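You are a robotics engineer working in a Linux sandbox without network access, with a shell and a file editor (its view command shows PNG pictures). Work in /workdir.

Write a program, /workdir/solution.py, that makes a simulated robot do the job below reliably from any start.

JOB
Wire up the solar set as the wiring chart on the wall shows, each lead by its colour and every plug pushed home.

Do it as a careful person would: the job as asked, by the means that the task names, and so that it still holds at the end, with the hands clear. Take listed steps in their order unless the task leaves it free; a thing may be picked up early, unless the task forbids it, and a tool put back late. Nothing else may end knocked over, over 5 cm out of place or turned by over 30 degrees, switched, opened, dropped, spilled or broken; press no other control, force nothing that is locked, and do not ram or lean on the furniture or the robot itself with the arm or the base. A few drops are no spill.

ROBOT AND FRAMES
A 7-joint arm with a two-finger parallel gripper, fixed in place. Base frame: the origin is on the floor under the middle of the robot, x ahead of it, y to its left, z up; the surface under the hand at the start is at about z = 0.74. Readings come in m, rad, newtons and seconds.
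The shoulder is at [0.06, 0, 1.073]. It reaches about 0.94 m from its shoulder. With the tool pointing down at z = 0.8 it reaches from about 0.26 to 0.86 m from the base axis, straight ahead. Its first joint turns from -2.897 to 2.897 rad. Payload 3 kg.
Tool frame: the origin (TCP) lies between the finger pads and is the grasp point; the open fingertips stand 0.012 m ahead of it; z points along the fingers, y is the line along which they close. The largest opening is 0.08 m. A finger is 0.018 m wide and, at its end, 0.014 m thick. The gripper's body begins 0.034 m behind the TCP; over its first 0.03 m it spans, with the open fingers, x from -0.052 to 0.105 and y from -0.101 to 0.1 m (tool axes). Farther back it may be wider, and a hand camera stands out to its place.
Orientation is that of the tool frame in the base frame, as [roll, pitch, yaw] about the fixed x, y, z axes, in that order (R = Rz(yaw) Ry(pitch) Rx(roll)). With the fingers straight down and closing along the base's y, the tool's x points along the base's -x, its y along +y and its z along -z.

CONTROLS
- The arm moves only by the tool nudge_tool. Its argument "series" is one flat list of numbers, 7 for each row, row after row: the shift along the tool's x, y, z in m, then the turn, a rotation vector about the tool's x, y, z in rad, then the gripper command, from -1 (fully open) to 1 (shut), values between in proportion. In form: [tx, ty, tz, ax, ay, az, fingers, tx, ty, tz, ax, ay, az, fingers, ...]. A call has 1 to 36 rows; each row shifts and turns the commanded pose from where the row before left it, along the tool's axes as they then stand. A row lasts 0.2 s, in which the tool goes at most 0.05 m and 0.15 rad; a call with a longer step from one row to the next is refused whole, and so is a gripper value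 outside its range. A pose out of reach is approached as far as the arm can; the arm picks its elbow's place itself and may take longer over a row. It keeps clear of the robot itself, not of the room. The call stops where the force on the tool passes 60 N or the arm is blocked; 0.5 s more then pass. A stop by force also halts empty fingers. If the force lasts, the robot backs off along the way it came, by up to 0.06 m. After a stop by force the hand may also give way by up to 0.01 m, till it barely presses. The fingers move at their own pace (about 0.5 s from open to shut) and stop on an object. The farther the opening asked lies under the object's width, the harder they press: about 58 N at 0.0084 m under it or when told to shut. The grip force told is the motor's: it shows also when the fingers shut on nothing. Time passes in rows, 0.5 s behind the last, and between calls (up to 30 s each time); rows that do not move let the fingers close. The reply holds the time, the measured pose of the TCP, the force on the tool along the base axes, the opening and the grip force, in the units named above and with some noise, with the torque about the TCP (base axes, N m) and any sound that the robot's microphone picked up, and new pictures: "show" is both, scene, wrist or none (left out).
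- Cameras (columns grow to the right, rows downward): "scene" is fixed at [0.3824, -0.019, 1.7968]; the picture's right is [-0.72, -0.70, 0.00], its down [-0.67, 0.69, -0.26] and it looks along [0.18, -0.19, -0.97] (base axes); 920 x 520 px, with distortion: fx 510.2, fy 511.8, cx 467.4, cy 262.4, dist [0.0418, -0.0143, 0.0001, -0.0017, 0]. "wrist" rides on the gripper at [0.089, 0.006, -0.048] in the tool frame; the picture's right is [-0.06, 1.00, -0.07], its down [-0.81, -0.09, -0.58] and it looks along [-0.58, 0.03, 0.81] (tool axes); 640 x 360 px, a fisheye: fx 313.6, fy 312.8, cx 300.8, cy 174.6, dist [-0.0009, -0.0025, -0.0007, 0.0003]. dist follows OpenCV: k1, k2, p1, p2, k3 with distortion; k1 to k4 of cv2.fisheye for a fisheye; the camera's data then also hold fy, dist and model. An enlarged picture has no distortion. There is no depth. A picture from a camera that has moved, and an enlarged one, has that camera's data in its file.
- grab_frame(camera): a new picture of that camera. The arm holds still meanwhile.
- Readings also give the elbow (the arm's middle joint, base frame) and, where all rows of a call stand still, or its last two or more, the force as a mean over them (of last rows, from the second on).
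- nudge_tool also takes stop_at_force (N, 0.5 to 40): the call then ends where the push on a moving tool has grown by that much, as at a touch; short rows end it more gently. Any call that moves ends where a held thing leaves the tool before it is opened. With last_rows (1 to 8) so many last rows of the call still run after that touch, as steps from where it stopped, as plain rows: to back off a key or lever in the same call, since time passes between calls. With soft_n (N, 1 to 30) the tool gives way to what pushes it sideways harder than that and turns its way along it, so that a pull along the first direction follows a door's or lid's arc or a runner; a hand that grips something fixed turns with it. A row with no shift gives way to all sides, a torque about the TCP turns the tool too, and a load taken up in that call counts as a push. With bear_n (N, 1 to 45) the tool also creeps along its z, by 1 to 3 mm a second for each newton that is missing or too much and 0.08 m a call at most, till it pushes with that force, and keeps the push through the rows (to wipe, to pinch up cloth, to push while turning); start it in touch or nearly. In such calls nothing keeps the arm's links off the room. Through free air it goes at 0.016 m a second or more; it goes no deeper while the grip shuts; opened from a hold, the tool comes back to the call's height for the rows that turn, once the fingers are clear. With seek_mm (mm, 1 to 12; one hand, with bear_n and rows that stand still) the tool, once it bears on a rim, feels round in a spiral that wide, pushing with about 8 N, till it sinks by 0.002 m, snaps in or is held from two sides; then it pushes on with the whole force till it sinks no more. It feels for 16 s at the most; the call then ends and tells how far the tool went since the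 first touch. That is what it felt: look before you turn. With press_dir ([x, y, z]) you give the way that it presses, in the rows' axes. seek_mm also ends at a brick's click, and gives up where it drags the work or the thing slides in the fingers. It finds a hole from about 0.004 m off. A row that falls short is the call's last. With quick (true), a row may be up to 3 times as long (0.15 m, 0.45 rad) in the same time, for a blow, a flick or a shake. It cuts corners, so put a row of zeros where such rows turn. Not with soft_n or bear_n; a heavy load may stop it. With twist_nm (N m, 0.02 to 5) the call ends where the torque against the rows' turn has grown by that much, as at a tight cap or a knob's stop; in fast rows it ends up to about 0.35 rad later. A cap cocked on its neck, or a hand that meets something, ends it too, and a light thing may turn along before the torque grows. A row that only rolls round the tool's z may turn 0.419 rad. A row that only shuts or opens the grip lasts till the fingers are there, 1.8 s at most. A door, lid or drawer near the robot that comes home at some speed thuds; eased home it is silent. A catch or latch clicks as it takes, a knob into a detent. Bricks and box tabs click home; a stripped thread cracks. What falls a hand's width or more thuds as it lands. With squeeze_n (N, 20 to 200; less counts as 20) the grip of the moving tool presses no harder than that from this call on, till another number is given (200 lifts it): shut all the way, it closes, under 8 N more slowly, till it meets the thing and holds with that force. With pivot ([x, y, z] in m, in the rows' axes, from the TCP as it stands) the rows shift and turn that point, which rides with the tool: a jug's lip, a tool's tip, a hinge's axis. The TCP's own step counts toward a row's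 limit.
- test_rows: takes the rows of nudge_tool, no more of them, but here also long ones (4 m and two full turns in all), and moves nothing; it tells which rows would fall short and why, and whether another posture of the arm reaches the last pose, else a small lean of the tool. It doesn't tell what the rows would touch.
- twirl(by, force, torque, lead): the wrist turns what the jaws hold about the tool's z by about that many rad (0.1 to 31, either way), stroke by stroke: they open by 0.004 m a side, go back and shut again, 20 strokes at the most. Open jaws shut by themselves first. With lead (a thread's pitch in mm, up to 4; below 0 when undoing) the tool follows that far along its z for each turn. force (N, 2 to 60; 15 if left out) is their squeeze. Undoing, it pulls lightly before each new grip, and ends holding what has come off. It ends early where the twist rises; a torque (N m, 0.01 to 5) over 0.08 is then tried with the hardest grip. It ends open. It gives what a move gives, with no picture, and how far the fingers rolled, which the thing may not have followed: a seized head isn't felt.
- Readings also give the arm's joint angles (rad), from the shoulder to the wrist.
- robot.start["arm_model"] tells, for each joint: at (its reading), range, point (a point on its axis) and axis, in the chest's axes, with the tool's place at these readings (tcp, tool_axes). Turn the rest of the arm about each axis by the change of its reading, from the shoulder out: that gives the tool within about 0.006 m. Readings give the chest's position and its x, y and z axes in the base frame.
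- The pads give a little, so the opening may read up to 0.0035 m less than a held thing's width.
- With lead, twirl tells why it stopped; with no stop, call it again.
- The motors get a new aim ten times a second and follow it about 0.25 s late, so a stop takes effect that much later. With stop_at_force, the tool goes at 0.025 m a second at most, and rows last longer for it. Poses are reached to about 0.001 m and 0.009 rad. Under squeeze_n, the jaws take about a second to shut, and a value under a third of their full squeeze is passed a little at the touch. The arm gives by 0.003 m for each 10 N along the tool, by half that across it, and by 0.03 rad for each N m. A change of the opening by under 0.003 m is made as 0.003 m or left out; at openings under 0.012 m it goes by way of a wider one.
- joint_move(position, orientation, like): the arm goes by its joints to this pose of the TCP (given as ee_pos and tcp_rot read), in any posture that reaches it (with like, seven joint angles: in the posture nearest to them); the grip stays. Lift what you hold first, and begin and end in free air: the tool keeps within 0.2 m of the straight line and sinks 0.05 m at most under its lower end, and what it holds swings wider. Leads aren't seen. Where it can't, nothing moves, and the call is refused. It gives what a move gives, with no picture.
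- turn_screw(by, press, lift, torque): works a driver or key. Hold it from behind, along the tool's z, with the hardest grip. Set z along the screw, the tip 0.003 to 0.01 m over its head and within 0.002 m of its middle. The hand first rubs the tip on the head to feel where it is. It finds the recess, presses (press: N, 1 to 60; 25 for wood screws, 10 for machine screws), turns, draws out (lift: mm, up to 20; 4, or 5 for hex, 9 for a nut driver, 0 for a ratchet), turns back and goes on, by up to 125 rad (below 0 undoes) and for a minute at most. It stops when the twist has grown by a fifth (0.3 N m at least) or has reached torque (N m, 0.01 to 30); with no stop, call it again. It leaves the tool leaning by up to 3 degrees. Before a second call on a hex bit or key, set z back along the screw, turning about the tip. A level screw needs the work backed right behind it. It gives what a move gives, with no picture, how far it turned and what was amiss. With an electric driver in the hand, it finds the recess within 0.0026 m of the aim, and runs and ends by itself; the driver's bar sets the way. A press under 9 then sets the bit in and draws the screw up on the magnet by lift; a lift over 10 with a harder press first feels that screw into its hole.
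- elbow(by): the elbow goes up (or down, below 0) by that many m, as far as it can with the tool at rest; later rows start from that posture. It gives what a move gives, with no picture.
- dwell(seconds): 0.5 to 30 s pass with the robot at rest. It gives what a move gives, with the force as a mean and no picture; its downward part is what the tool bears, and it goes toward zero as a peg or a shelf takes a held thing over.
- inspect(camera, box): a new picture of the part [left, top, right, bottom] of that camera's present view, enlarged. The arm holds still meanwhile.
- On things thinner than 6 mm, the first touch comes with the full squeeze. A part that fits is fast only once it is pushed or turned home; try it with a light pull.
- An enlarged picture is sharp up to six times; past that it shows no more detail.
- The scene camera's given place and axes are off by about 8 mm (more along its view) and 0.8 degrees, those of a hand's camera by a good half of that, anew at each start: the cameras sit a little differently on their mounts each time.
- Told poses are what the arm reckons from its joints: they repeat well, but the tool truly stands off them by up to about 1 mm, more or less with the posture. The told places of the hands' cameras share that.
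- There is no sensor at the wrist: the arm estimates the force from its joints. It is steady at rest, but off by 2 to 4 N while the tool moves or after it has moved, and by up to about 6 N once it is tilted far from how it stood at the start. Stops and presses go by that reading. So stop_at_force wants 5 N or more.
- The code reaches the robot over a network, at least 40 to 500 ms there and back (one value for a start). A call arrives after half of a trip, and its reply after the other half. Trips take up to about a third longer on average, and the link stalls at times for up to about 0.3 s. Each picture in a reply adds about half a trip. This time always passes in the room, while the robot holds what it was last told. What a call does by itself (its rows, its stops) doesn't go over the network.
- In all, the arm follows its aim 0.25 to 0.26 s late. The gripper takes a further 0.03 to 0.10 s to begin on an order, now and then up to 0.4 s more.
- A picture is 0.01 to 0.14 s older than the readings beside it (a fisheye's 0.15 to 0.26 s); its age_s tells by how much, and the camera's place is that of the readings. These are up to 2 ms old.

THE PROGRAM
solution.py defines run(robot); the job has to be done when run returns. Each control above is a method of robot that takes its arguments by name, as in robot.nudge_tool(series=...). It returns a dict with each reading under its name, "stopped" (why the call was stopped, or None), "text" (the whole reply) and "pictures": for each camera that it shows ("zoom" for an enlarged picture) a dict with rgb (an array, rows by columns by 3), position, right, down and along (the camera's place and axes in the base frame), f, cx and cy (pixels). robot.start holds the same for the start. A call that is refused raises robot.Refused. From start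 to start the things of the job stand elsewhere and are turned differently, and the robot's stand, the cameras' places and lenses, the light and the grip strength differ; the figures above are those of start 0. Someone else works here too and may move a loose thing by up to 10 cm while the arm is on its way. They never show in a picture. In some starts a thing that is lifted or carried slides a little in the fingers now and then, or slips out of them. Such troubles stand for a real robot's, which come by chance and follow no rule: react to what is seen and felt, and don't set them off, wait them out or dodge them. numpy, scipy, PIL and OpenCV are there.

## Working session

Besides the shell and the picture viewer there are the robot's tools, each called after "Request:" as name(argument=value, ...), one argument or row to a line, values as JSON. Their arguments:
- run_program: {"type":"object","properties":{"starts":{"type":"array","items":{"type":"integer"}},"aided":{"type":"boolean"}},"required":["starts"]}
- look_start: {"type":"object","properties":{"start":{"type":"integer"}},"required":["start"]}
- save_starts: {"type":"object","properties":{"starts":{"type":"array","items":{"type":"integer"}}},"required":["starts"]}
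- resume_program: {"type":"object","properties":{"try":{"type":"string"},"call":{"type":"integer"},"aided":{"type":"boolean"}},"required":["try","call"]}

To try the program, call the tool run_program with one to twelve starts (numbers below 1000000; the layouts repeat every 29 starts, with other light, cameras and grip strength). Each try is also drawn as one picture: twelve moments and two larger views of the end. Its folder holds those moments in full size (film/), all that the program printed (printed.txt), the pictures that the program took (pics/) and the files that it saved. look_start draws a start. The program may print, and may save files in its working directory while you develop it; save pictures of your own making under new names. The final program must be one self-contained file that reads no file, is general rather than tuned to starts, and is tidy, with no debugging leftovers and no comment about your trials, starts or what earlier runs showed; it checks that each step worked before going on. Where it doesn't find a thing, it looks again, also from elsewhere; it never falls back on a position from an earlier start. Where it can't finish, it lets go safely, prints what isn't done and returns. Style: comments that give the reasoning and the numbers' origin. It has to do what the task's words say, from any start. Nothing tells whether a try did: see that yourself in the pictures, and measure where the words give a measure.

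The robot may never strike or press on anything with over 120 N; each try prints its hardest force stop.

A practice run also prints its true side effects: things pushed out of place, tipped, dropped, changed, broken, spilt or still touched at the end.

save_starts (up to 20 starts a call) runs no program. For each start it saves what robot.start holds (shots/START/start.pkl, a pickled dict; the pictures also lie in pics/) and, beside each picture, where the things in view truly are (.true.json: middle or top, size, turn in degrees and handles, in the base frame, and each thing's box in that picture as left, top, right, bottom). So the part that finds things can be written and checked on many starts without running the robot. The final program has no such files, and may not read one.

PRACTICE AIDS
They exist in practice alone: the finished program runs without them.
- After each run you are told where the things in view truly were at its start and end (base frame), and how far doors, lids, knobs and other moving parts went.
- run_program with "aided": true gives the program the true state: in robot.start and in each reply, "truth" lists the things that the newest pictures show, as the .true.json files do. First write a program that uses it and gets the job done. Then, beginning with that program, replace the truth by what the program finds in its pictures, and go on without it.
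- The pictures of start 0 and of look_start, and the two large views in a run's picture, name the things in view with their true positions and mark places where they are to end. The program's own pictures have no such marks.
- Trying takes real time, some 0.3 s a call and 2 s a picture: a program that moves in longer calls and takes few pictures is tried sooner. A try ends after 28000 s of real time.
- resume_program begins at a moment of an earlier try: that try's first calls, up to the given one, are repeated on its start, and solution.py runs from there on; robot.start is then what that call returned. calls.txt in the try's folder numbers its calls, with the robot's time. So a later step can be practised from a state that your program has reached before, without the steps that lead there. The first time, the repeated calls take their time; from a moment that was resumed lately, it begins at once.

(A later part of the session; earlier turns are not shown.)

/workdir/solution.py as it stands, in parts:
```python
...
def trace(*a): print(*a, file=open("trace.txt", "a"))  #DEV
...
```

```bash
cd /workdir/dev; sed -n 1,380p src/60_job.py
```

```text
# ---------------------------------------------------------------- the job

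WORK_HEIGHT = 0.74  # of the bench top in the base frame, roughly, as the task gives it
# At this tilt the block on the hand's front stays behind the plug's face and the camera above the bench.
TILT = 28 * DEG
GRIP_BACK = 0.029  # from the plug's face back to the TCP, so that the fingertips end short of the device
GRIP_HEIGHT = 0.017  # of the TCP, with the fingertips just above the bench
GRIP_ABOVE = 0.011  # so far the TCP is then above the plug's axis
DRAG_HEIGHT = 0.032  # the fingertips pass over lying plugs
CARRY_HEIGHT = 0.08  # the fingertips pass over the plugs in their sockets and the cords that hang from them
APPROACH_HEIGHT = 0.24  # the hand can turn above the fan, the tallest device in the front row
TRAVEL_HEIGHT = 0.3  # the hand passes over all devices
MID_BENCH = -0.16  # at this x the hand, 0.21 m across, can turn every way clear of the plugs in their sockets
LOOK_DOWN = attitude(0, -15 * DEG)  # brings the bench under the camera into its picture
FINGER_SPAN = 0.023  # from the TCP to the outside of an open fingertip
PAD_GIVE = 0.0013  # by this the opening reads less than a held plug's width
PINCH = 0.003  # the opening that holds a cord without wedging it into the pads
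FULL_PUSH = 45  # the tightest fits take 42 N
ARM_GIVE = 0.0003  # the arm gives by 3 mm for each 10 N
# A widening round of pitch and yaw. Pitched forward by over 2.5 degrees, the hand would meet the device.
ROCKING = [(-3, 0), (-3, 3), (0, 3), (2.5, 0), (0, -3), (-3, -3), (-6, 0), (-5, 5), (0, 6), (2.5, 3), (2.5, -3),
           (0, -6), (-5, -5), (0, 0)]


def at_height(pose, height):
    return np.r_[pose[0][:2], height], pose[1]


def times_at(log, colour, place):
    """How often a log of (colour, place) has that lead at about that place."""
    return sum(c == colour and np.linalg.norm((p - place)[:2]) < 0.015 for c, p in log)


class Job:
    """Looks, does one step and looks again, so that whatever slipped or was moved is seen anew."""

    def __init__(self, hand):
        self.hand = hand
        self.sockets = self.size = self.wiring = self.plan = self.room = None
        self.side_plan = None  # a map from a second place, made after a failure
        self.home = set()  # sockets whose plug has snapped home and stayed there
        self.filled = {}  # socket: colour of the plug seen in it
        self.ends = {}  # colour: its loose ends, from left to right
        self.grips = []  # (colour, place) of all grips so far
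        self.failures = []  # and of those that came to nothing
        self.drawn_to = []  # (colour, goal) of the tugs since the last plug went home
        self.cleared = Counter()  # socket: how often plugs were moved out of the way for it

    def views_from_afar(self):
        hand = self.hand
        hand.go(at_height(hand.aim, max(hand.place[2], WORK_HEIGHT + 0.4)))
        yield hand.view(hand.robot.start["pictures"]["scene"], on_wrist=False)
        for aside in (0, 0.25, -0.5):  # the arm may hide the bench from the scene camera
            hand.nudge(aside * LEFT)
            hand.rest()
            yield hand.look("scene")
            yield hand.look("wrist")

    def views_from_above(self):
        hand = self.hand
        self.withdraw()
        for y in (-0.15, -0.05, -0.25):  # between the controller and the battery
            hand.move((np.array([-0.12, y, 0.42]), attitude(0, 0)))
            hand.rest()
            keep("above", view=hand.look())  #DEV
            yield hand.look()

    def find_bench(self, views, height):
        """Puts the frame on the bench, by the first of the views that shows it. False if none does."""
        for view in views:
            if found := spot_bench(view, height):
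                trace("bench", found)  #DEV
                self.hand.shift_frame(*found)
                return True
        return False

    def rise(self):
        """Takes the empty hand up and away from the devices, looking and feeling for a cord that hangs on it."""
        hand = self.hand
        for last_try in (False, False, False, True):
            if hand.place[2] > TRAVEL_HEIGHT - 0.01:
                return
            # Straight up is best. A wrist at the end of its bend is left as it is, and an arm that
            # would meet the robot's own stand makes for the middle of the bench.
            (x, y, z), axes = hand.aim
            low = np.array([x, y, max(z, 0.12)])
            high, inwards = np.array([[min(x, -0.12), y, TRAVEL_HEIGHT], [MID_BENCH, y / 2, TRAVEL_HEIGHT]])
            ways = list(itertools.product([(low, axes), hand.stiff_wristed(low)],
                                          [(high, axes), hand.stiff_wristed(high), hand.stiff_wristed(inwards)]))
            halfway, top = next((way for way in ways if hand.can_follow(*way)), ways[-1])
            felt = hand.snags(halfway)
            hand.set_gap(OPEN)
            seen = not last_try and hand.cord_on_pads()
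            if felt or seen or hand.snags(top):
                trace("  CAUGHT", felt, seen, hand.place, hand.force)  #DEV
                self.shed()
                if last_try:
                    raise Setback("the hand is caught in a cord")

    def shed(self):
        """Gets rid of a cord that hangs on a pad. Lying slack it keeps its direction, so a finger
        that is turned by over a right angle comes out from under it."""
        hand = self.hand
        heading = np.arctan2(-hand.axes[0, 1], hand.axes[1, 1])
        low = np.array([MID_BENCH, np.clip(hand.place[1], -0.3, 0.3), 0.03]), attitude(heading, 0)
        hand.move(at_height(low, max(hand.place[2] - 0.04, CARRY_HEIGHT)), low, stop_at_force=7)
        hand.set_gap(0.08)
        hand.snags((hand.aim[0], attitude(heading - np.copysign(110 * DEG, heading), 0)))

    def withdraw(self, aside=0.0):
        """Takes the empty hand to where it overlooks the bench."""
        hand = self.hand
        self.rise()
        lookout = np.array([-0.25, aside, 0.42]), LOOK_DOWN
        if not hand.swing_to(*lookout):
            hand.move(lookout, speed=0.1)
        hand.rest()

    # ------------------------------------------------------------ looking

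    def overlook(self, aside):
        """Maps the whole bench. Gives the sockets in which the right plug is seen."""
        self.withdraw(aside)
        views = [self.hand.zoom(np.array([[-0.34, y, 0], [0.03, y, 0], [-0.2, y + 0.18, 0], [-0.2, y - 0.18, 0]]))
                 for y in (0.31, 0, -0.31)]
        self.plan = Plan(views, self.size, (-0.35, -BENCH_SIDE), (0.04, BENCH_SIDE), 0.001)
        self.views = views  #DEV
        return {n for n, socket in enumerate(self.sockets) if self.plan.socket_colour(socket) == self.colour_for(n)}

    def colour_for(self, number):
        return next(colour for colour, pair in self.wiring.items() if number in pair)

    def locate_leads(self, seen):
        # A plug that twice could not be pressed home only leans at its socket, and counts as loose.
        self.filled = {n: self.colour_for(n) for n in sorted(self.home | seen)
                       if n in self.home or times_at(self.failures, self.colour_for(n), self.sockets[n]) < 2}
        self.ends = {colour: self.loose_ends(colour) for colour in COLOURS}
        self.room = Room(self.sockets, self.size, self.filled)
        views = self.views  #DEV
        n = keep("over", views=views, size=self.size, S=self.sockets, home=self.home, failures=self.failures, grips=self.grips, cleared=self.cleared, origin=self.hand.origin, frame=self.hand.frame, mount=self.hand.mount_error)  #DEV
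        trace(f"\n== k{n} t={self.hand.reading['time_s']:.0f}", "".join((self.filled[i][0].upper() if i in self.home else self.filled[i][0]) if i in self.filled and i in seen else "?" if i in self.home else "." for i in range(8)), "out", [round(float(self.plan.sticks_out(c, self.sockets[i])) * 1000) for i, c in self.filled.items()], " ".join(c[0] + "(%d,%d" % tuple(p.place[:2] * 1000) + (")" if p.heading is None else ",%d,%.2f)" % (p.heading / DEG, p.misfit)) for c, v in self.ends.items() for p in v))  #DEV

    def anchors(self, colour):
        """The middles of a lead's plugs that are in sockets."""
        return [self.sockets[n] - PLUG_LENGTH / 2 * AHEAD for n, seen in self.filled.items() if seen == colour]

    def loose_ends(self, colour):
        fixed = [self.plan.onto_map(anchor) for anchor in self.anchors(colour)]
        count = len(self.open_sockets(colour))
        if count == 0:
            return []
        ends = [plug for plug in self.plan.plugs(colour)
                if all(np.linalg.norm(plug.place - place) > 0.015 for place in fixed)][:count]
        if len(ends) < count:
            line = self.plan.cord(colour, next(iter(fixed + [end.place for end in ends]), None))
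            if line is not None:
                ends += [End(line[-1]), End(line[0])][:count - len(ends)]
        # Left and right are told 0.06 m behind the plugs, as these may lie crossed.
        return sorted(ends, key=lambda end: 0.06 * np.sin(end.heading or 0) - end.place[1])

    def open_sockets(self, colour):
        return [n for n in self.wiring[colour] if n not in self.filled]

    def close_up(self, spot):
        """A fine map round a spot, from as nearly overhead as the wall allows."""
        hand = self.hand
        reach = np.array([min(spot[0] + 0.07, -0.08), np.clip(spot[1], -0.33, 0.33)]) - hand.shoulder[:2]
        reach *= min(1, 0.69 / np.linalg.norm(reach))  # farther out the elbow is nearly straight
        hand.go((np.r_[hand.shoulder[:2] + reach, TRAVEL_HEIGHT], attitude(0, -8 * DEG)))
        hand.rest()
        view = hand.zoom(spot + 0.06 * np.array([AHEAD, -AHEAD, LEFT, -LEFT]))
        keep("close", view=view, size=self.size, spot=spot)  #DEV
        return Plan([view], self.size, spot - 0.06, spot + 0.06, 0.0005)

    # ------------------------------------------------------------ planning a plug's way to its socket

    @staticmethod
    def fingers_fit(plan, colour, pose, spare, span=FINGER_SPAN, curled=False):
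        """Whether the open fingers come down on bare bench, with no other lead between them.
        A curl in the lead itself mostly gives way to them."""
        place, axes = pose
        tip = np.r_[(place + 0.01 * axes[:, 2])[:2], CORD_WIDTH]
        along, across = np.mgrid[-1:1:13j, -1:1:37j] * np.reshape([0.007 + spare, span + spare], (2, 1, 1))
        points = tip + along[..., None] * np.cross(axes[:, 1], UP) + across[..., None] * axes[:, 1]
        if any(plan.read(mask, points).any() for other, mask in plan.masks.items() if other != colour):
            return False
        return curled or not plan.read(plan.masks[colour], points[abs(across) > OPEN / 2 + 0.002]).any()

    def grip_on(self, plug):
        place = plug.place + (self.size * PLUG_LENGTH / 2 - GRIP_BACK) * level(plug.heading)
        return at_height((place, attitude(plug.heading, TILT)), GRIP_HEIGHT)

    def cornered(self, end, spare=0.005):
        """Whether a plug is hidden, or lies where the hand has no room or reach to take it for plugging in."""
        return end.heading is None or not (self.room.allows(self.grip_on(end), spare=spare)
                                           and self.hand.reaches(*self.grip_on(end)))

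    def home_pose(self, number, roll, back=0.0, above=GRIP_ABOVE):
        """The hand's pose with its plug so far back from home. The TCP is so far above the
        plug's axis, and may be rolled about it, as the pin is round."""
        place = self.sockets[number] + above * turn(roll * AHEAD) @ UP - (GRIP_BACK + back) * AHEAD
        return place, attitude(0, TILT, roll)

    def roll_for(self, number):
        """The least roll with which the arm can push into a socket."""
        for roll in np.array([0, -12, 12, -24, 24]) * DEG:
            if self.hand.reaches(*self.home_pose(number, roll, -0.02)):
                return roll
        return 0.0

    def route(self, plan, colour, plug, number, spare):
        """Clear poses from the grip on a plug to just before a socket, or None."""
        if self.cornered(plug, spare) or plan.covered(colour, plug):
            return None
        grip = self.grip_on(plug)
        tugs = sum(c == colour for c, _ in self.drawn_to)  # two straighten a lead, unless it has curled
        if not self.fingers_fit(plan, colour, grip, spare, curled=tugs > 2):
            return None
        roll = self.roll_for(number)
        # On a long way the lead is dragged along, which is done well away from the other plugs.
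        far = abs(plug.place[1] - self.sockets[number, 1]) > 0.2
        for back in (0.13, 0.17) if far else (0.05, 0.1, 0.15):
            poses = [grip, at_height(grip, CARRY_HEIGHT), at_height(self.home_pose(number, roll, back), CARRY_HEIGHT),
                     self.home_pose(number, roll, 0.02)]
            if self.room.allows(*poses, spare=spare):
                return poses
        return None

    # ------------------------------------------------------------ planning a tug

    def free_space(self, colour, points):
        """How far the points are from the other leads."""
        others = np.any([mask for other, mask in self.plan.masks.items() if other != colour], 0)
        return self.plan.read(ndimage.distance_transform_edt(~others), points) * self.plan.step

    def in_the_air(self, colour, points):
        """Whether a stretch of cord stands in an arch, so that from a second place it seems to lie elsewhere."""
        return self.side_plan is not None and not self.side_plan.read(
            ndimage.maximum_filter(self.side_plan.masks[colour], 5), points).all()

    def shade(self, number, points):
        """How deep the points lie in the area that a socket's cord will bar to the fingers: 0.04 m round
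        the 0.15 m for which it hangs in the air. Between sockets close together it never comes down."""
        pair = self.sockets[self.wiring[self.colour_for(number)], 1]
        span = pair if np.ptp(pair) < 0.2 else self.sockets[[number], 1]
        return 0.04 - np.hypot(np.maximum(abs(points[..., 1] - span.mean()) - np.ptp(span) / 2, 0),
                               np.maximum(-0.15 - points[..., 0], 0))

    def lies_flat(self, colour, start, goal):
        """Whether no other lead hangs in the air between two places."""
        track = np.linspace(start, goal, 40)
        crossings = track[self.free_space(colour, track) < 0.01]
        return not any((self.shade(n, crossings) > 0).any() for n, other in self.filled.items() if other != colour)

    def tug_goals(self, colour, end, number, line, index, avoid):
        """Where the cord's point of that index had best be drawn, the best first: places, each with
        the plug as it will lie then. The shade of the sockets to avoid is no place for it."""
        spot, length = line[index], CORD_STEP * index
        stiff = end.heading is not None and length < 0.06  # so short an end turns with the hand
        headings = np.array([-70, -35, 0, 35, 70]) * DEG if stiff else 0
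        x, y, heading = (axis.ravel() for axis in np.meshgrid(
            np.arange(-0.23, -0.1, 0.015), np.arange(-0.36, 0.37, 0.01), headings))
        goals = np.c_[x, y, np.full_like(x, spot[2])]
        if not stiff:  # a longer one trails behind
            heading = np.arctan2(*(line[0] - goals).T[1::-1])
        pointing = np.c_[np.cos(heading), np.sin(heading), 0 * x]
        plugs = goals + length * pointing
        drawn = np.linalg.norm(plugs - line[0], axis=1) if stiff else np.linalg.norm(line[0] - goals, axis=1) - length
        way = np.linalg.norm(goals - spot, axis=1)

        # Drawn far by its middle, a lead folds up; and one that is plugged in must keep some slack.
        # The traced line cuts loops short, but each lead is at least 0.2 m longer than its sockets are apart.
        allowed = (drawn > 0.02) & (way < (0.25 if stiff else 0.17))
        whole = max(CORD_STEP * len(line), np.ptp(self.sockets[self.wiring[colour], 1]) + 0.2)
        for anchor in self.anchors(colour):
            allowed &= np.linalg.norm(goals - anchor, axis=1) < whole - length - 0.05

        # The merit is in metres. The plug should come to lie mid-bench with room for both fingers, ...
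        ahead, aside = 0.01 * pointing, 0.018 * np.cross(pointing, UP)
        needed = plugs + np.array([ahead, -ahead - aside, -ahead + aside])
        staying = line[min(index + 25, len(line) - 1):]  # farther than 0.125 m from the grip, the cord hardly moves
        merit = 6 * np.minimum(self.free_space(colour, needed), cKDTree(staying).query(needed)[0]).min(0).clip(0, 0.025)
        merit -= 3 * np.maximum(abs(plugs[:, :2] - [MID_BENCH, 0]) - [0.06, 0.33], 0).sum(1)
        merit -= 5 * np.max([0 * x, *(self.shade(n, plugs) + 0.015 for n in avoid)], 0)
        # ... after a short tug, towards its socket, that really moves it; a hidden one may be far in.
        merit += 2 * np.minimum(drawn, 0.12 if end.heading is None else 0.04)
        merit -= 0.5 * way + 0.2 * abs(plugs[:, 1] - self.sockets[number, 1])
        # Its cord should bend little, stay on the bench and make no loop round the other end.
        merit += 0.03 * (pointing * (AHEAD + unit(goals - staying[0]))).sum(1)
        merit -= 2 * np.maximum(BENCH_FRONT - (goals - 0.06 * pointing)[:, 0], 0)
        side = 1 if number == self.wiring[colour][0] else -1
        merit -= 2 * np.clip(0.08 - side * (plugs[:, 1] - line[-1, 1]), 0, 0.1)
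        # Loose leads that are laid over each other in turn get plaited, and their plugs should stay bare.
        track, trail = np.linspace(spot, goals, 80), np.linspace(staying[0], goals, 30)
        for other, mask in self.plan.masks.items():
            if other != colour and self.ends[other]:
                merit -= 0.06 * self.plan.read(mask, track).any(0)
                apart = np.min([np.linalg.norm(trail - plug.place, axis=2) for plug in self.ends[other]], (0, 1))
                merit -= 5 * np.maximum(0.03 - apart, 0)
        # Within about 0.5 m of the shoulder the wrist runs out of bend; and what did not help is not repeated.
        for centre, radius in [(self.hand.shoulder, 0.5), *((goal, 0.07) for c, goal in self.drawn_to if c == colour)]:
            merit -= 2 * np.maximum(radius - np.linalg.norm((goals - centre)[:, :2], axis=1), 0)

        best = [(goals[n], End(plugs[n], heading[n])) for n in np.argsort(-merit) if allowed[n]][:150]
        if stiff:  # the plug's pose is known, so it can be put where it is easy to take
            yield from ((goal, plug) for goal, plug in best if self.room.allows(self.grip_on(plug), spare=0.01)
                        and self.hand.posture(*self.grip_on(plug)) is not None)
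        yield from best[:20]

    def tug_grips(self, colour, end, line, choosy):
        """The grips on a lead that there is room for, from its end on: index along the line, where
        the end points once the pads have aligned it, the hand's heading and tilt, and its pose.
        Unless choosy, a grip may take another cord along."""
        # Taken behind its boot, a plug droops, so that a cord on its nose slides off.
        first = 7 if end.heading is not None and self.plan.covered(colour, end) else 1
        near, far = range(first, min(12, len(line) - 3), 2), range(13, len(line) - 3, 2)
        # A plug's body is three cords tall, so the fingertips can close on it above cords that lie flat.
        raised = [] if end.heading is None else [1, 0]
        hanging = any(self.shade(n, end.place) > 0 for n in self.filled)
        kinds = [(near, 0, FINGER_SPAN), (raised, CORD_WIDTH, OPEN / 2 if hanging else 0), (far, 0, FINGER_SPAN)]
        for index, lift, span in [(n, *kind) for indices, *kind in (kinds if choosy else kinds[1:]) for n in indices]:
            spot = line[index]
            if (spot[0] < BENCH_FRONT + 0.004 or times_at(self.failures, colour, spot) > (index < 3)
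                    or times_at(self.grips, colour, spot) > 1 + (index < 3)):
                continue
            on_body = end.heading is not None and index < 3
            if choosy and not on_body and self.in_the_air(colour, line[max(index - 2, 0):index + 3]):
                continue
            outward = end.heading if on_body else np.arctan2(*(line[max(index - 2, 0)] - line[index + 2])[1::-1])
            most = 15 if index < 4 else 25  # so much askew, a body or a cord still has 3 mm to either finger
            skews = np.array([0, 180, most, -most, 180 + most, 180 - most]) * DEG
            for skew, tilt in itertools.product(skews, (10 * DEG, TILT)):
                heading = wrap(outward + skew)
                grip = at_height((spot - 0.004 * level(heading), attitude(heading, tilt)), GRIP_HEIGHT + lift)
                if (abs(heading) < 125 * DEG and (not choosy or self.fingers_fit(self.plan, colour, grip, 0.004, span))
                        and self.room.allows(grip, spare=0.007) and self.hand.reaches(*grip)):
                    yield index, heading + np.pi * (np.cos(skew) < 0), heading, tilt, grip

    def tug_routes(self, colour, end, number, line, avoid, choosy):
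        """For each grip, the poses that lead to the best goal which it can reach."""
        for index, outward, heading, tilt, grip in self.tug_grips(colour, end, line, choosy):
            limit = (100 if index < 12 else 35) * DEG  # a long end would be slung round
            for place, plug in self.tug_goals(colour, end, number, line, index, avoid):
                swing = np.clip(wrap(plug.heading - outward), -limit, limit)
                goal = at_height((place, attitude(heading + swing, tilt)), GRIP_HEIGHT)
                # Lifted, a hidden end may climb onto a device, and a long one may fall over and twist the lead.
                low = (end.heading is None or index >= 12) and self.lies_flat(colour, grip[0], goal[0])
                height = DRAG_HEIGHT if low else CARRY_HEIGHT
                poses = [grip, at_height(grip, height), at_height(goal, height), goal]
                if abs(heading + swing) < 125 * DEG and self.room.allows(*poses) and self.hand.reaches(*goal):
                    _notes[id(poses)] = ("tug", colour, "end", line[0, :2].round(3), "index", str(index) + "h" * bool(grip[0][2] > GRIP_HEIGHT) + "B" * (not choosy), "spot", line[index, :2].round(3), "goal", place[:2], (np.array([outward, heading, tilt, swing]) / DEG).round(), "avoid", avoid)  #DEV
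                    yield poses
                    break

    def tug_step(self, colour, end, number, avoid, choosy):
        """A step that draws an end into the open, if possible without a change of posture. Or None."""
        others = [*map(self.plan.onto_map, self.anchors(colour)), *(e.place for e in self.ends[colour] if e is not end)]
        line = self.plan.cord(colour, end.place, next(iter(others), None))
        if line is None:
            return None
        best = None
        for poses in itertools.islice(self.tug_routes(colour, end, number, line, avoid, choosy), 20):
            if self.hand.can_follow(at_height(poses[0], APPROACH_HEIGHT), *poses):
                best = poses
                break
            best = best or poses
        if not best:
            return self.rake_step(colour, number, line)
        trace(*_notes[id(best)], "height", best[1][0][2])  #DEV
        return colour, best[0][0], partial(self.tug, colour, best)

    def rake_step(self, colour, number, line):
        """A step that draws back a cord which runs along the devices, nearer than the hand's half width,
        and so cannot be gripped: the fingertips come down beyond it and slide over the bench. Or None."""
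        ways = []
        for before, spot, after in zip(line, line[2:], line[4:]):
            start, goal = ((np.array([x, spot[1], GRIP_HEIGHT]), attitude(0, TILT)) for x in (spot[0] + 0.025, -0.17))
            free = self.free_space(colour, np.linspace(start[0], goal[0], 40)).min()
```

```bash
cd /workdir/dev; sed -n 380,700p src/60_job.py; cat mkres.py; ls ../runs | tail -20
```

```text
            free = self.free_space(colour, np.linspace(start[0], goal[0], 40)).min()
            if (spot[0] > -0.12 and abs(unit(after - before)[0]) < 0.6 and free > FINGER_SPAN
                    and not times_at(self.grips, colour, start[0]) and self.room.allows(start, goal)):
                ways.append((free - 0.3 * abs(spot[1] - self.sockets[number, 1]), start, goal))
        if not ways:
            return None
        _, start, goal = max(ways, key=lambda way: way[0])
        trace("tug", colour, "index R", start[0])  #DEV
        return colour, start[0], partial(self.rake, start, goal)

    # ------------------------------------------------------------ choosing the next step

    def pairings(self, colour, tidy):
        """Which ends may go to which sockets now. Left goes to left, and to be tidy neither end
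        is taken past the other, since that may twist the lead into a loop."""
        pairs = list(zip(self.ends[colour], self.open_sockets(colour)))
        if len(pairs) < 2 or not tidy:
            return pairs
        (left, left_socket), (right, right_socket) = pairs
        room = self.sockets[left_socket, 1] - right.place[1], left.place[1] - self.sockets[right_socket, 1]
        return [pair for pair, apart in zip(pairs, room) if apart >= min(0.07, max(room))]

    def cost(self, colour, end, number):
        """In metres. Leads that lie by their sockets come first, and one that is begun is finished. It is
        begun at its easier end, so that it cannot bunch up when the other is drawn out. Leads that cross
        over are laid on top, but their cornered plugs are got out while all still lies flat."""
        way = abs(end.place[1] - self.sockets[number, 1])
        if len(self.ends[colour]) == 2:
            if not self.cornered(end):
                way += 0.3
            elif way > 0.2 and not self.filled:
                way -= 0.5
            else:
                way += 0.5 if end.heading is None else 0.35
        return way + 0.05 * sum(c == colour for c, _ in self.failures)

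    def next_step(self, tidy=True, choosy=True):
        """The best thing to do now: the lead's colour, where it is taken, and the action. Or None."""
        for number, colour in self.filled.items():
            if number not in self.home:
                return colour, self.sockets[number], partial(self.press, colour, number)
        order = sorted(((colour, *pair) for colour in COLOURS for pair in self.pairings(colour, tidy)),
                       key=lambda task: self.cost(*task))

        def tug_for(rank):
            earlier = [n for other, _, n in order[:rank] if other != order[rank][0]]
            return self.tug_step(*order[rank], earlier, choosy)

        for rank, (colour, end, number) in enumerate(order):
            if times_at(self.failures, colour, end.place) or not self.route(self.plan, colour, end, number, 0.005):
                if step := tug_for(rank):
                    return step
                continue
            for later in range(rank + 1, len(order)):  # a plug that this cord would cover is moved away first
                other, other_end, _ = order[later]
                if (other != colour and self.cleared[number] < 2 and self.shade(number, other_end.place) > 0
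                        and (step := tug_for(later))):
                    self.cleared[number] += 1
                    trace("clear")  #DEV
                    return step
            return colour, end.place, partial(self.plug_in, colour, end, number)
        return None

    # ------------------------------------------------------------ acting

    def come_down(self, poses):
        """Brings the open hand to just above the first pose, in a posture that gets through all of them."""
        hand = self.hand
        hand.gap = OPEN
        place, axes = poses[0]
        above = [at_height(poses[0], height) for height in (APPROACH_HEIGHT, place[2] + 0.085, place[2] + 0.03)]
        perch = np.array([-0.2, 0.7 * place[1], 0.38]), axes
        for swing in (None, 0, 1, -1):
            if swing is not None:
                trace("swing", swing)  #DEV
                hand.move((perch[0], hand.aim[1]))
                hand.swing_to(*perch, swing)
            if self.room.allows(hand.aim, *above) and hand.can_follow(*above, *poses):
                # Near the shoulder the elbow may take another way than was foretold, so it is asked again.
                if hand.move(*above[:2], speed=0.15) and hand.can_follow(above[2], *poses):
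                    return hand.go(above[2], speed=0.05)
                hand.go(above[0], speed=0.15)
        raise Setback("the arm cannot follow the way")

    def touch_down(self, grip, spare):
        """Feels for the bench with the fingertips and lifts them just clear. They may stand higher by the spare."""
        hand = self.hand
        if hand.move(at_height(grip, GRIP_HEIGHT + 0.003), speed=0.015, stop_at_force=7):
            hand.move(at_height(grip, GRIP_HEIGHT - 0.008), speed=0.004, stop_at_force=6)
        if hand.place[2] > GRIP_HEIGHT + spare:
            raise Setback("the hand came down on something")
        hand.nudge(0.0008 * UP)

    def tug(self, colour, poses):
        hand = self.hand
        self.drawn_to.append((colour, poses[-1][0]))
        self.come_down(poses)
        self.touch_down(poses[0], spare=0.007)
        if poses[0][0][2] > max(GRIP_HEIGHT, hand.aim[0][2]):
            hand.go(poses[0], speed=0.015)
        hand.set_gap(PINCH, gently=True)
        hand.rest()  # the fingers overshoot on a thin cord, and take a moment to come back
        trace("  tug grip", hand.place, hand.opening, hand.reading["grip_force"])  #DEV
        if hand.reading["grip_force"] < 0.5:  # a pinched cord gives about 4 N
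            raise Setback("the fingers missed the cord")
        hand.go(*poses[1:3], stop_at_force=SNAG_FORCE)
        trace("  tug end", hand.opening, hand.reading["grip_force"])  #DEV
        self.let_go()

    def rake(self, start, goal):
        self.come_down([start, goal])
        self.touch_down(start, spare=0.007)
        self.hand.go(goal, stop_at_force=SNAG_FORCE)

    def plug_in(self, colour, end, number):
        hand = self.hand
        trace("plug_in", colour, end.place[:2], round(end.heading / DEG), "->", number)  #DEV
        plan = self.close_up(end.place)
        plugs = [plug for plug in plan.plugs(colour) if np.linalg.norm(plug.place - end.place) < 0.025]
        poses = plugs and self.route(plan, colour, plugs[0], number, spare=0.002)
        trace("  close", [((p.place - end.place)[:2].round(4) * 1000, round((p.heading - end.heading) / DEG), round(float(p.misfit), 2)) for p in plugs])  #DEV
        if not poses:
            raise Setback("seen from close by, the plug cannot be taken")
        roll = self.roll_for(number)
        self.come_down([*poses, self.home_pose(number, roll, -0.015)])
        self.touch_down(poses[0], spare=0.003)
        hand.set_gap(0)
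        back = (poses[0][0] - hand.place) @ level(plugs[0].heading)
        above = hand.place[2] - (hand.opening + PAD_GIVE) / 2  # a square body is as tall as it is wide
        trace("  grip", ((hand.place - poses[0][0]) * 1000).round(1), "open", round((hand.opening - self.size * PLUG_WIDTH) * 1000, 1), "roll", round(roll / DEG), hand.reading["joint angles"])  #DEV
        self.check_grip()
        hand.go(*poses[1:3], stop_at_force=SNAG_FORCE)
        with self.at_socket(colour, number):
            hand.go(self.home_pose(number, roll, 0.02, above), stop_at_force=SNAG_FORCE)
            self.check_grip()
            self.held()  #DEV
            self.insert(*self.home_pose(number, roll, back, above))
    #DEV
    def held(self):  #DEV
        hand = self.hand  #DEV
        keep("held", view=hand.zoom(hand.place + np.array([[0, .025, .015], [0, -.025, -.035]]) @ attitude(0, TILT) @ hand.axes.T), place=hand.place, axes=hand.axes, size=self.size)  #DEV

    def check_grip(self):
        # A body that its cord has rolled onto an edge is up to a fifth wider.
        if not 0.88 < (self.hand.opening + PAD_GIVE) / (self.size * PLUG_WIDTH) < 1.25:
            raise Setback("the fingers do not hold the plug's body")

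    def push(self, home, axes):
        """Pushes the held plug in steps of about 7 N, till it snaps home or gets no farther. The arm
        also gives sideways under the load, which would jam the pin, so the aim yields to that force.
        A plug that withstands the full push sits askew in the fingers, and is rocked about its pin.
        False if the pin has only met the socket's rim."""
        hand = self.hand
        step, spin = 0.002 * AHEAD, np.eye(3)
        unloaded = hand.lean(step * (hand.place[0] < home[0] - PIN_LENGTH), axes)
        depths, rocked = [], 0
        log = []  #DEV
        while len(depths) < 45 and "snap" not in hand.heard:  # thrice the steps to the full push
            force = hand.lean(step, spin @ axes) - unloaded
            load, sideways, depth = -force[0], force * [0, 1, 1], hand.place[0] - home[0]
            log.append("%.1f:%d/%d" % (depth * 1000, load, np.linalg.norm(sideways)) + ("@%d" % rocked) * bool(rocked))  #DEV
            if depth > 0.006 or rocked == len(ROCKING):  # past home, the plug only slides in the fingers
                break
            if load > 5 or depths:
                depths.append(depth)
                if load > 22 and depth < -0.55 * PIN_LENGTH and depth - depths[0] < 0.001:
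                    trace("    push rim", ((hand.place - home) * 1000).round(1), *log)  #DEV
                    return False
                advance = 0.002 if np.linalg.norm(sideways) < 3 and load < FULL_PUSH - 5 else 0.0007
                step = ARM_GIVE * sideways + advance * AHEAD * (load <= FULL_PUSH)
            if load > FULL_PUSH or rocked:
                before, spin = spin, turn(np.array([0, *ROCKING[rocked]]) * DEG)
                step = step + (spin - before) @ [-GRIP_BACK, 0, GRIP_ABOVE]
                rocked += 1
        trace("    push", hand.heard or "stuck", max(int(x.split(":")[1].split("/")[0]) for x in log), ((hand.place - home) * 1000).round(1), *log)  #DEV
        return True

    def insert(self, home, axes):
        hand = self.hand
        # The socket's mouth takes the pin from 1.6 mm off, so seven aims cover 3 mm all round.
        ring = [0.0022 * turn(angle * DEG * AHEAD) @ UP for angle in (180, 0, 120, 300, 240, 60)]
        for offset in (0 * UP, *ring):
            hand.go((home + offset - (PIN_LENGTH + 0.006) * AHEAD, axes), speed=0.01)
            hand.settle()
            if self.push(home, axes):
                return
            hand.move((hand.place - 0.005 * AHEAD, axes), speed=0.015)

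    def press(self, colour, number):
        """Takes hold of a plug that sticks in its socket but is not known to be home, and pushes it."""
        hand = self.hand
        trace("press", number)  #DEV
        home, axes = self.home_pose(number, self.roll_for(number))
        grip = home - np.clip(self.plan.sticks_out(colour, self.sockets[number]), 0, PIN_LENGTH) * AHEAD, axes
        self.come_down([grip, (home + 0.015 * AHEAD, axes)])
        hand.go(grip, speed=0.015, stop_at_force=7)
        hand.settle()
        hand.set_gap(0)
        self.check_grip()
        with self.at_socket(colour, number):
            self.push(home, axes)

    @contextmanager
    def at_socket(self, colour, number):
        """Ends the work at a socket. A plug that has snapped home is let go; any other is brought
        over a free spot, since once set down it lies level for a new grip."""
        hand = self.hand
        with suppress(Setback):
            yield
            _notes["ok"] = 1  #DEV
        _notes.pop("ok", 0) or trace("  at socket: setback", hand.opening, hand.reading["stopped"])  #DEV
        hand.move((hand.place, hand.aim[1]), speed=0.02)  # takes the push off, or the hand would spring forward
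        if "snap" in hand.heard:
            hand.set_gap(OPEN)
            self.home.add(number)
            self.drawn_to.clear()
            return
        hand.move((np.r_[min(hand.place[0], -GRIP_BACK - 0.035), hand.place[1:]], hand.aim[1]), speed=0.01)
        if hand.heard: trace("  HEARD back", hand.heard)  #DEV
        hand.heard = ""  # a pop at this point tells nothing about the other plugs
        spots = np.array([[x, hand.place[1] + y, 0] for x in (-0.11, -0.14, -0.17) for y in (0, 0.03, -0.03)])
        spot = spots[np.minimum(self.free_space(colour, spots + 0.01 * AHEAD), 0.04).argmax()]
        hand.move(at_height((spot, attitude(0, TILT)), CARRY_HEIGHT), stop_at_force=SNAG_FORCE)
        raise Setback("the plug did not go home")

    def let_go(self):
        """Sets down whatever is held. A cord is let go at the sockets' height, the highest at which
        cords hang: pressed lower, it could spring up between the fingers and onto a pad."""
        hand = self.hand
        if hand.gap < OPEN and hand.opening > 0.0005:
            while not self.room.allows(at_height(hand.aim, GRIP_HEIGHT), spare=0.002) and hand.place[0] > -0.2:
                if not hand.nudge(-0.02 * AHEAD, stop_at_force=SNAG_FORCE):
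                    break
            height = SOCKET_HEIGHT + 0.005 if hand.opening < CORD_WIDTH else GRIP_HEIGHT + 0.002
            hand.move(at_height(hand.aim, height), speed=0.02, stop_at_force=6)
        hand.set_gap(OPEN)

    # ------------------------------------------------------------ the whole

    def loosened(self, before):
        """The socket whose plug has come out the farthest since an earlier map."""
        def drawn(number):
            plug = self.colour_for(number), self.sockets[number]
            return self.plan.sticks_out(*plug) - (before.sticks_out(*plug) if number in self.filled else 0)

        return max(self.home, key=drawn)

    def vanished(self, colour):
        """Whether neither of a lead's plugs is to be seen."""
        return not self.anchors(colour) and all(end.heading is None for end in self.ends[colour])

    def take_stock(self, after_failure):
        """Looks the bench over and gives the next step, or None when all is done or nothing helps."""
        before, popped = self.plan, "pop" in self.hand.heard
        if after_failure:
            self.overlook(-0.15)
        self.side_plan = self.plan if after_failure else None
        unseen = set(self.home)
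        for aside in (0, 0.15, -0.15):  # what is missed from one place is looked for from others
            seen = self.overlook(aside)
            unseen -= seen
            if popped and self.home and not unseen:  # a plug was pulled loose, but still hangs in its socket
                self.home.remove(self.loosened(before))
                popped = False
            self.locate_leads(seen)
            if unseen:
                continue
            if len(self.home) == len(self.sockets):
                return None
            # Only the devices really hide a plug.
            missed = [colour for colour, ends in self.ends.items() if len(self.open_sockets(colour))
                      > sum(end.heading is not None or end.place[0] > -0.03 for end in ends)]
            if not missed and (step := self.next_step()):
                return step
            last = self.grips and self.grips[-1][0]
            if not aside and last in missed and self.vanished(last):
                trace("  CAUGHT missing")  #DEV
                self.shed()  # a lead that is gone from the bench may hang on the hand
        self.home -= unseen
        self.locate_leads(seen)
        return self.next_step() or self.next_step(tidy=False) or self.next_step(tidy=False, choosy=False)

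    def work(self):
        hand = self.hand
        if not self.find_bench(self.views_from_afar(), WORK_HEIGHT):
            raise Setback("the solar set was not found")
        self.find_bench(self.views_from_above(), 0)  # a slanting view from afar may be 0.1 m off
        self.sockets, self.size = survey(hand)
        self.wiring = read_chart(hand)
        trace("sockets", self.sockets.T * 1000, self.wiring, "frame", hand.origin, hand.frame[:2, 0])  #DEV
        failed = False
        while (step := self.take_stock(failed)) and len(self.grips) < 90:  # six times the grips that the job takes
            colour, place, action = step
            self.grips.append((colour, place))
            hand.heard, failed = "", False
            try:
                action()
            except Setback:
                trace("  SETBACK", __import__("sys").exc_info()[1], self.hand.place, self.hand.force, self.hand.opening)  #DEV
                failed = True
                self.failures.append((colour, place))
                self.let_go()
            self.rise()
            if self.hand.heard not in ("", "snap"): trace("  HEARD", self.hand.heard)  #DEV


def run(robot):
    job = Job(Hand(robot))
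    try:
        job.work()
    except (Setback, robot.Refused) as trouble:
        print(f"Had to stop: {trouble}.")
        with suppress(Setback, robot.Refused):
            job.let_go()
            job.rise()
    missing = [name for number, name in enumerate(SOCKET_NAMES) if number not in job.home]
    print(f"Not done: no plug is home in {', '.join(missing)}." if missing else "All eight plugs are home.")
# usage: mkres.py run kNN gap  -> solution.py that resumes the job with the state of that overview
from util import *
m=load_src(); k=loadk(m,f'../runs/{sys.argv[1]}/k{int(sys.argv[2]):03d}_over.pkl')
s=''.join(open(f).read() for f in sorted(glob.glob('src/*.py')))
s+=f'''
def run(robot):
    robot.start=dict(robot.start); robot.start["pictures"]=robot.grab_frame(camera="wrist")["pictures"]
    robot.start.setdefault("arm_model",{pickle.load(open('../shots/%d/start.pkl'%(int(sys.argv[1].split('start')[1])%29),'rb'))['arm_model']!r})
    hand=Hand(robot); hand.origin=np.array({k['origin'].tolist()}); hand.frame=np.array({k['frame'].tolist()}); hand.mount_error=np.array({k['mount'].tolist()}); hand.aim=hand.place,hand.axes; hand.gap={sys.argv[3]}
    job=Job(hand); S=np.array({k['S'].tolist()}); job.home={k['home']!r}; job.room=Room(S,{k['size']},job.home)
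    job.let_go(); job.find_bench=lambda *a:True
    globals()["survey"]=lambda h:(S,{k['size']}); globals()["read_chart"]=lambda h:{{'yellow': [0, 2], 'green': [4, 6], 'red': [5, 7], 'white': [1, 3]}}
    job.work(); print(job.home)
'''
open('../solution.py','w').write(s)
042_start1163
042_start1164
042_start1165
042_start1166
042_start1167
042_start1169
042_start1177
042_start1178
042_start1185
042_start1188
043_start1166
043_start1170
043_start1195
043_start1206
043_start1207
043_start1217
043_start1224
043_start615
044_start1166
045_start1166
```

```bash
cd /workdir; tail -15 solution.py | cut -c1-250; grep -n "len(self.grips) <" solution.py; grep -n ROCKING solution.py
```

```text
        print(f"Had to stop: {trouble}.")
        with suppress(Setback, robot.Refused):
            job.let_go()
            job.rise()
    missing = [name for number, name in enumerate(SOCKET_NAMES) if number not in job.home]
    print(f"Not done: no plug is home in {', '.join(missing)}." if missing else "All eight plugs are home.")

def run(robot):
    robot.start=dict(robot.start); robot.start["pictures"]=robot.grab_frame(camera="wrist")["pictures"]
    robot.start.setdefault("arm_model",{'at': [1.02102, -0.05131, 0.00977, 2.15827, 0.0, 1.03585, 1.03079], 'range': [[-2.86234, 2.86234], [-1.72788, 1.72788], [-2.86234, 2.86234], [0.10472, 3.03687], [-2.86234, 2.86234], [-0.57596, 3.12414], [-3.647
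    hand=Hand(robot); hand.origin=np.array([0.6680048122750644, 0.3697627036890182, 0.7355317118485117]); hand.frame=np.array([[0.692643090612968, -0.7212804926144307, 0.0], [0.7212804926144307, 0.692643090612968, 0.0], [0.0, 0.0, 1.0]]); hand.mount_
    job=Job(hand); S=np.array([[0.0014597906925581865, 0.3298512561965571, 0.03816752363445062], [3.823878338659363e-05, 0.17508900204953184, 0.038046840942678024], [-0.00011710880043882123, 0.06258673001919551, 0.0379762137089183], [-6.8618456854762
    job.let_go(); job.find_bench=lambda *a:True
    globals()["survey"]=lambda h:(S,0.9481565070523793); globals()["read_chart"]=lambda h:{'yellow': [0, 2], 'green': [4, 6], 'red': [5, 7], 'white': [1, 3]}
    job.work(); print(job.home)
1429:        while (step := self.take_stock(failed)) and len(self.grips) < 1:  # six times the grips that the job takes
781:ROCKING = [(-3, 0), (-3, 3), (0, 3), (2.5, 0), (0, -3), (-3, -3), (-6, 0), (-5, 5), (0, 6), (2.5, 3), (2.5, -3),
1299:            if depth > 0.006 or rocked == len(ROCKING):  # past home, the plug only slides in the fingers
1309:                before, spin = spin, turn(np.array([0, *ROCKING[rocked]]) * DEG)
```

Request:
resume_program(
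  try="045_start1166",
  call=995,
)

```text
start 1166: the program ran to its end; ended at 1909 s after 57 calls; force stops 0; side effects: none; picture: runs/046_start1166/film.png
truly, at the start (base frame, m): 
truly, at the end (base frame, m): yellow lead middle [0.425, 0.406, 0.75]; yellow plug middle [0.423, 0.589, 0.775], turned -44.0 degrees; yellow plug middle [0.613, 0.402, 0.775], turned -44.0 degrees; red lead middle [0.754, 0.164, 0.752]; red plug middle [0.897, 0.131, 0.775], turned -46.0 degrees; red plug middle [0.704, 0.315, 0.774], turned -43.0 degrees; white lead middle [0.55, 0.329, 0.756]; white plug middle [0.533, 0.48, 0.776], turned -42.0 degrees; white plug middle [0.653, 0.199, 0.745], turned -116.0 degrees; green lead middle [0.405, 0.338, 0.741]; green plug middle [0.512, 0.227, 0.743], turned -108.0 degrees; green plug middle [0.435, 0.471, 0.743], turned -56.0 degrees
{0, 1, 2, 5, 7}
```

```bash
cd /workdir; cat runs/046_start1166/trace.txt | cut -c1-900; echo; grep -n -A12 "== k19 " runs/045_start1166/trace.txt | cut -c1-600
```

```text
sockets [[   1.4598    0.0382   -0.1171   -0.0069   -0.0077    0.1317    0.8758    0.9671]
 [ 329.8513  175.089    62.5867   20.8612  -20.8783  -62.5697 -175.1481 -330.2218]
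 [  38.1675   38.0468   37.9762   37.945    37.8964   37.8874   37.5886   37.7291]] {'yellow': [0, 2], 'green': [4, 6], 'red': [5, 7], 'white': [1, 3]} frame [0.668  0.3698 0.7355] [0.6926 0.7213]

== k1 t=1825 Y.Y..R.R out [-1, 1, -1, -2] g(-88,240,-10,0.14) g(-211,15,-63,0.09) w(-137,41,42,0.07) w(-132,-272,-51,0.07)
plug_in white [-0.1379  0.0413] 42 -> 1
  close [(array([-0.6, -0.7]), -2, 0.06)]
  grip [-1.4  1.  -0.1] open 0.3 roll 0 [0.236, 0.634, 0.297, 2.161, 1.122, 0.279, -2.135]
    push snap 47 [ 2.8 -1.2 -0.9] -10.2:0/1 -8.3:0/0 -6.6:0/0 -5.5:5/1 -4.7:8/1 -3.8:11/2 -3.8:17/1 -3.5:22/2 -3.0:28/1 -3.0:32/2 -2.8:37/2 -2.0:41/0 -2.0:44/1 -2.0:43/1 -1.9:46/1 0.2:38/0@1 0.9:41/1@2 1.5:43/2@3 2.8:47/5@4

== k5 t=1907 YWY..R.R out [0, 1, 1, 0, -1] g(-88,240,-10,0.14) g(-211,15,-63,0.09) w(-132,-107,-71,0.06)
tug white end [-0.132 -0.107] index 9 spot [-0.143 -0.064] goal [-0.155 -0.02 ] [-56. -56.  10.  56.] avoid [] height 0.08

47:== k19 t=1821 Y.Y..R.R out [-1, 2, 0, -1] g(-88,240,-10,0.14) g(-211,15,-63,0.09) w(-137,42,41,0.06) w(-133,-271,-52,0.07)
48-plug_in white [-0.1378  0.0429] 42 -> 1
49-  close [(array([-0.4, -0.9]), -2, 0.05)]
50-  grip [ 0.9 -0.5 -0. ] open -0.3 roll 0 [0.227, 0.639, 0.311, 2.155, 1.122, 0.262, -2.136]
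51-    push stuck 51 [-2.  -1.1  1.3] -9.5:0/1 -7.7:0/1 -6.3:0/1 -5.1:4/3 -4.1:7/3 -4.1:9/2 -3.9:14/2 -3.7:20/1 -3.5:23/2 -3.4:30/2 -2.7:34/2 -2.7:39/2 -2.2:44/1 -2.1:51/3 -2.0:51/1 -2.0:50/1
52-  SETBACK the plug did not go home [-0.1101  0.1739  0.0801] [ 0.9405  1.0418 -0.5   ] 0.0115
53-
54-== k23 t=1914 Y.Y..R.R out [-1, 1, 0, -1] g(-87,240,-9,0.13) g(-211,14,-63,0.09) w(-95,176,-3,0.08) w(-132,-101,-71,0.06)
55-plug_in white [-0.0952  0.1765] -4 -> 1
56-  close [(array([-0.8, -1.7]), 5, 0.04)]
57-  grip [-0.3 -0.2 -0.2] open -0.6 roll 0 [0.778, 0.696, -0.01, 2.302, -0.098, -0.347, 0.045]
58-    push rim [-6.   0.5  0.4] -10.1:0/0 -7.7:0/0 -6.1:1/1 -6.1:5/0 -6.1:11/3 -6.1:14/2 -6.1:18/1 -6.0:22/2
59-    push rim [-6.4  0.1 -1.8] -10.2:0/0 -8.6:0/0 -6.4:2/1 -6.4:8/2 -6.4:13/1 -6.3:19/2 -6.4:24/2
```

```bash
cd /workdir/dev; cat > probe.sh <<'E'
cd /workdir/dev; python3 mkres.py $1 $2 0.024; sed -i 's/len(self.grips) < 90/len(self.grips) < 1/; s/self.cleared\[number\] < 2/False/' ../solution.py; grep -A6 "== k$2 " ../runs/$1/trace.txt | cut -c1-400
E
sh probe.sh 045_start1166 53
```

```text
== k53 t=2578 Y.YW.R.R out [-1, 2, 3, 0, -1] g(-93,221,-21,0.14) g(-208,2,-61,0.09) w(-152,194,19,0.08)
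plug_in white [-0.1524  0.1944] 19 -> 1
  close [(array([-0.3, -1.5]), 1, 0.06)]
  grip [-0.7 -0.4 -0. ] open 0.1 roll 0 [0.838, 0.592, 0.063, 2.15, 2.225, 0.119, -2.492]
    push stuck 45 [-2.3 -0.6  1.4] -10.8:0/0 -8.9:0/1 -6.4:0/1 -5.9:4/4 -4.6:7/4 -4.4:8/3 -4.4:7/1 -4.1:11/0 -3.9:19/1 -3.2:24/1 -3.0:29/3 -2.9:30/1 -2.8:35/0 -2.5:39/1 -2.4:45/2 -2.4:45/1 -2.3:45/0
  SETBACK the plug did not go home [-0.1109  0.174   0.0802] [-0.0721 -0.0693  1.1   ] 0.0124
move: None ['out of reach, approached as far as the arm can: row 5 (row 5: joint 5, 6 at its end (1 is at the shoulder); short by 0.025 m and 0.0 rad)'] [0.405, 0.323, 0.482, 1.799, 2.855, -0.567, -2.916]
```

Request:
resume_program(
  try="045_start1166",
  call=1429,
)

```text
start 1166: the program ran to its end; ended at 2684 s after 76 calls; force stops 0; side effects: none; picture: runs/047_start1166/film.png
truly, at the start (base frame, m): 
truly, at the end (base frame, m): yellow lead middle [0.425, 0.406, 0.749]; yellow plug middle [0.423, 0.589, 0.774], turned -44.0 degrees; yellow plug middle [0.613, 0.401, 0.774], turned -44.0 degrees; red lead middle [0.759, 0.163, 0.752]; red plug middle [0.897, 0.131, 0.775], turned -46.0 degrees; red plug middle [0.704, 0.315, 0.774], turned -43.0 degrees; white lead middle [0.547, 0.334, 0.754]; white plug middle [0.532, 0.481, 0.775], turned -47.0 degrees; white plug middle [0.658, 0.215, 0.745], turned -109.0 degrees; green lead middle [0.456, 0.266, 0.741]; green plug middle [0.572, 0.175, 0.743], turned -88.0 degrees; green plug middle [0.451, 0.422, 0.744], turned -25.0 degrees
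{0, 1, 2, 5, 7}
```

```bash
cd /workdir; grep -A6 "== k1 " runs/047_start1166/trace.txt | cut -c1-900; sh dev/probe.sh 041_start607 34
```

```text
== k1 t=2581 Y.Y?.R.R out [-1, 2, -28, 0, -1] g(-111,195,19,0.13) g(-206,-64,-44,0.06) w(-111,-99,-28,0.06)

== k2 t=2585 Y.Y?.R.R out [0, 2, -28, 0, -1] g(-112,194,18,0.06) g(-206,-65,-45,0.08) w(-101,105,-15,0.06)

== k3 t=2591 Y.Y?.R.R out [-1, 1, -28, 0, 0] g(-112,195,19,0.17) g(-206,-64,-43,0.11) w(-111,-98,-28,0.06)

== k4 t=2591 Y.Y..R.R out [-1, 1, 0, 0] g(-112,195,19,0.17) g(-206,-64,-43,0.11) w(-101,107,-22,0.14) w(-111,-98,-28,0.06)
== k34 t=443 Y.Y..R.R out [-1, 0, 1, 0] g(-52,134,-54,0.14) g(-198,0,-65,0.09) w(-97,117,33,0.06) w(-87,-171,-40,0.07)
plug_in white [-0.0977  0.1171] 33 -> 1
  close [(array([-0.3, -0.3]), 1, 0.05)]
  grip [ 0.8  1.1 -2.3] open -0.3 roll 0 [0.934, 0.504, -0.012, 2.283, 1.997, 0.236, -2.402]
    push stuck 47 [1.2 1.2 2. ] -9.7:0/0 -7.3:-1/0 -6.0:1/2 -5.6:4/2 -4.6:8/2 -4.5:14/2 -4.3:18/1 -3.8:23/2 -3.6:26/1 -3.3:31/2 -3.3:34/0 0.5:32/2 0.6:39/1 0.6:42/1 1.0:47/1 1.2:46/1 1.2:46/1
  SETBACK the plug did not go home [-0.1404  0.1465  0.08  ] [0.0669 0.3543 0.8   ] 0.0122
test_rows: would fall short: row 2 (row 2: joint 5, 6 at its end (1 is at the shoulder); short by 0.008 m and 0.0 rad; another posture of the arm reaches the last pose) [1.663, 0.602, -0.543, 2.279, 2.587, 0.131, -2.084]
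```

Request:
resume_program(
  try="041_start607",
  call=273,
)

```text
start 607: the program ran to its end; ended at 521 s after 54 calls; force stops 0; side effects: none; picture: runs/048_start607/film.png
truly, at the start (base frame, m): 
truly, at the end (base frame, m): yellow lead middle [0.307, 0.404, 0.765]; yellow plug middle [0.303, 0.599, 0.789], turned -45.0 degrees; yellow plug middle [0.488, 0.41, 0.79], turned -45.0 degrees; red lead middle [0.573, 0.144, 0.764]; red plug middle [0.764, 0.127, 0.79], turned -45.0 degrees; red plug middle [0.58, 0.317, 0.789], turned -45.0 degrees; white lead middle [0.4, 0.343, 0.774]; white plug middle [0.411, 0.488, 0.79], turned -45.0 degrees; white plug middle [0.517, 0.253, 0.756], turned -92.0 degrees; green lead middle [0.328, 0.351, 0.754]; green plug middle [0.402, 0.235, 0.756], turned -112.0 degrees; green plug middle [0.413, 0.433, 0.756], turned -102.0 degrees
{0, 1, 2, 5, 7}
```

```bash
cd /workdir; grep -A6 "== k1 " runs/048_start607/trace.txt | cut -c1-900; sh dev/probe.sh 041_start280 34
```

```text
== k1 t=446 Y.Y..R.R out [0, 0, 1, 0] g(-52,134,-54,0.14) g(-198,0,-66,0.09) w(-97,117,33,0.06) w(-88,-171,-40,0.07)
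plug_in white [-0.0979  0.1173] 33 -> 1
  close [(array([-0.5, -0.4]), 1, 0.05)]
  grip [ 1.   0.5 -2.3] open -0.3 roll 0 [0.901, 0.506, 0.023, 2.276, 2.011, 0.215, -2.423]
    push snap 45 [ 4.6  0.8 -0.6] -9.8:0/0 -8.2:0/1 -5.9:1/2 -5.7:6/2 -4.6:8/1 -4.6:11/1 -4.4:16/1 -4.2:20/1 -3.8:26/1 -3.2:30/2 -3.1:35/1 -2.6:39/1 0.2:38/1 0.2:44/2 0.4:45/0 4.6:30/5@1

== k5 t=519 YWY..R.R out [0, 2, 0, 1, 0] g(-52,134,-55,0.13) g(-198,0,-65,0.10) w(-103,-68,-45,0.07)
== k34 t=466 Y.Y..R.. out [-1, 0, 1] g(-76,297,-9,0.17) g(-104,127,1,0.14) r(-114,-292,17,0.14) w(-100,-149,-7,0.13) w(-128,-341,-11,0.18)
plug_in red [-0.1147 -0.2922] 17 -> 7
  close [(array([-0.1,  1. ]), -5, 0.06)]
  grip [-5.  -0.6 -1. ] open -1.5 roll 0 [-0.024, 0.824, 0.253, 1.833, 0.784, 0.248, -1.587]
    push stuck 50 [ 0.8 -0.4  1. ] -9.8:0/1 -8.1:0/1 -6.1:2/2 -5.0:4/1 -4.5:5/2 -4.0:11/4 -4.0:12/3 -3.9:11/0 -3.3:18/3 -3.3:17/0 -3.3:23/2 -2.8:29/2 -2.6:32/2 -2.0:35/4 -1.9:36/2 -1.0:38/0 -1.0:43/1 0.6:45/1 0.6:45/2 0.6:44/1 0.8:50/2
  SETBACK the plug did not go home [-0.1094 -0.3013  0.0816] [ 0.3668 -0.4852  0.7   ] 0.0125
```

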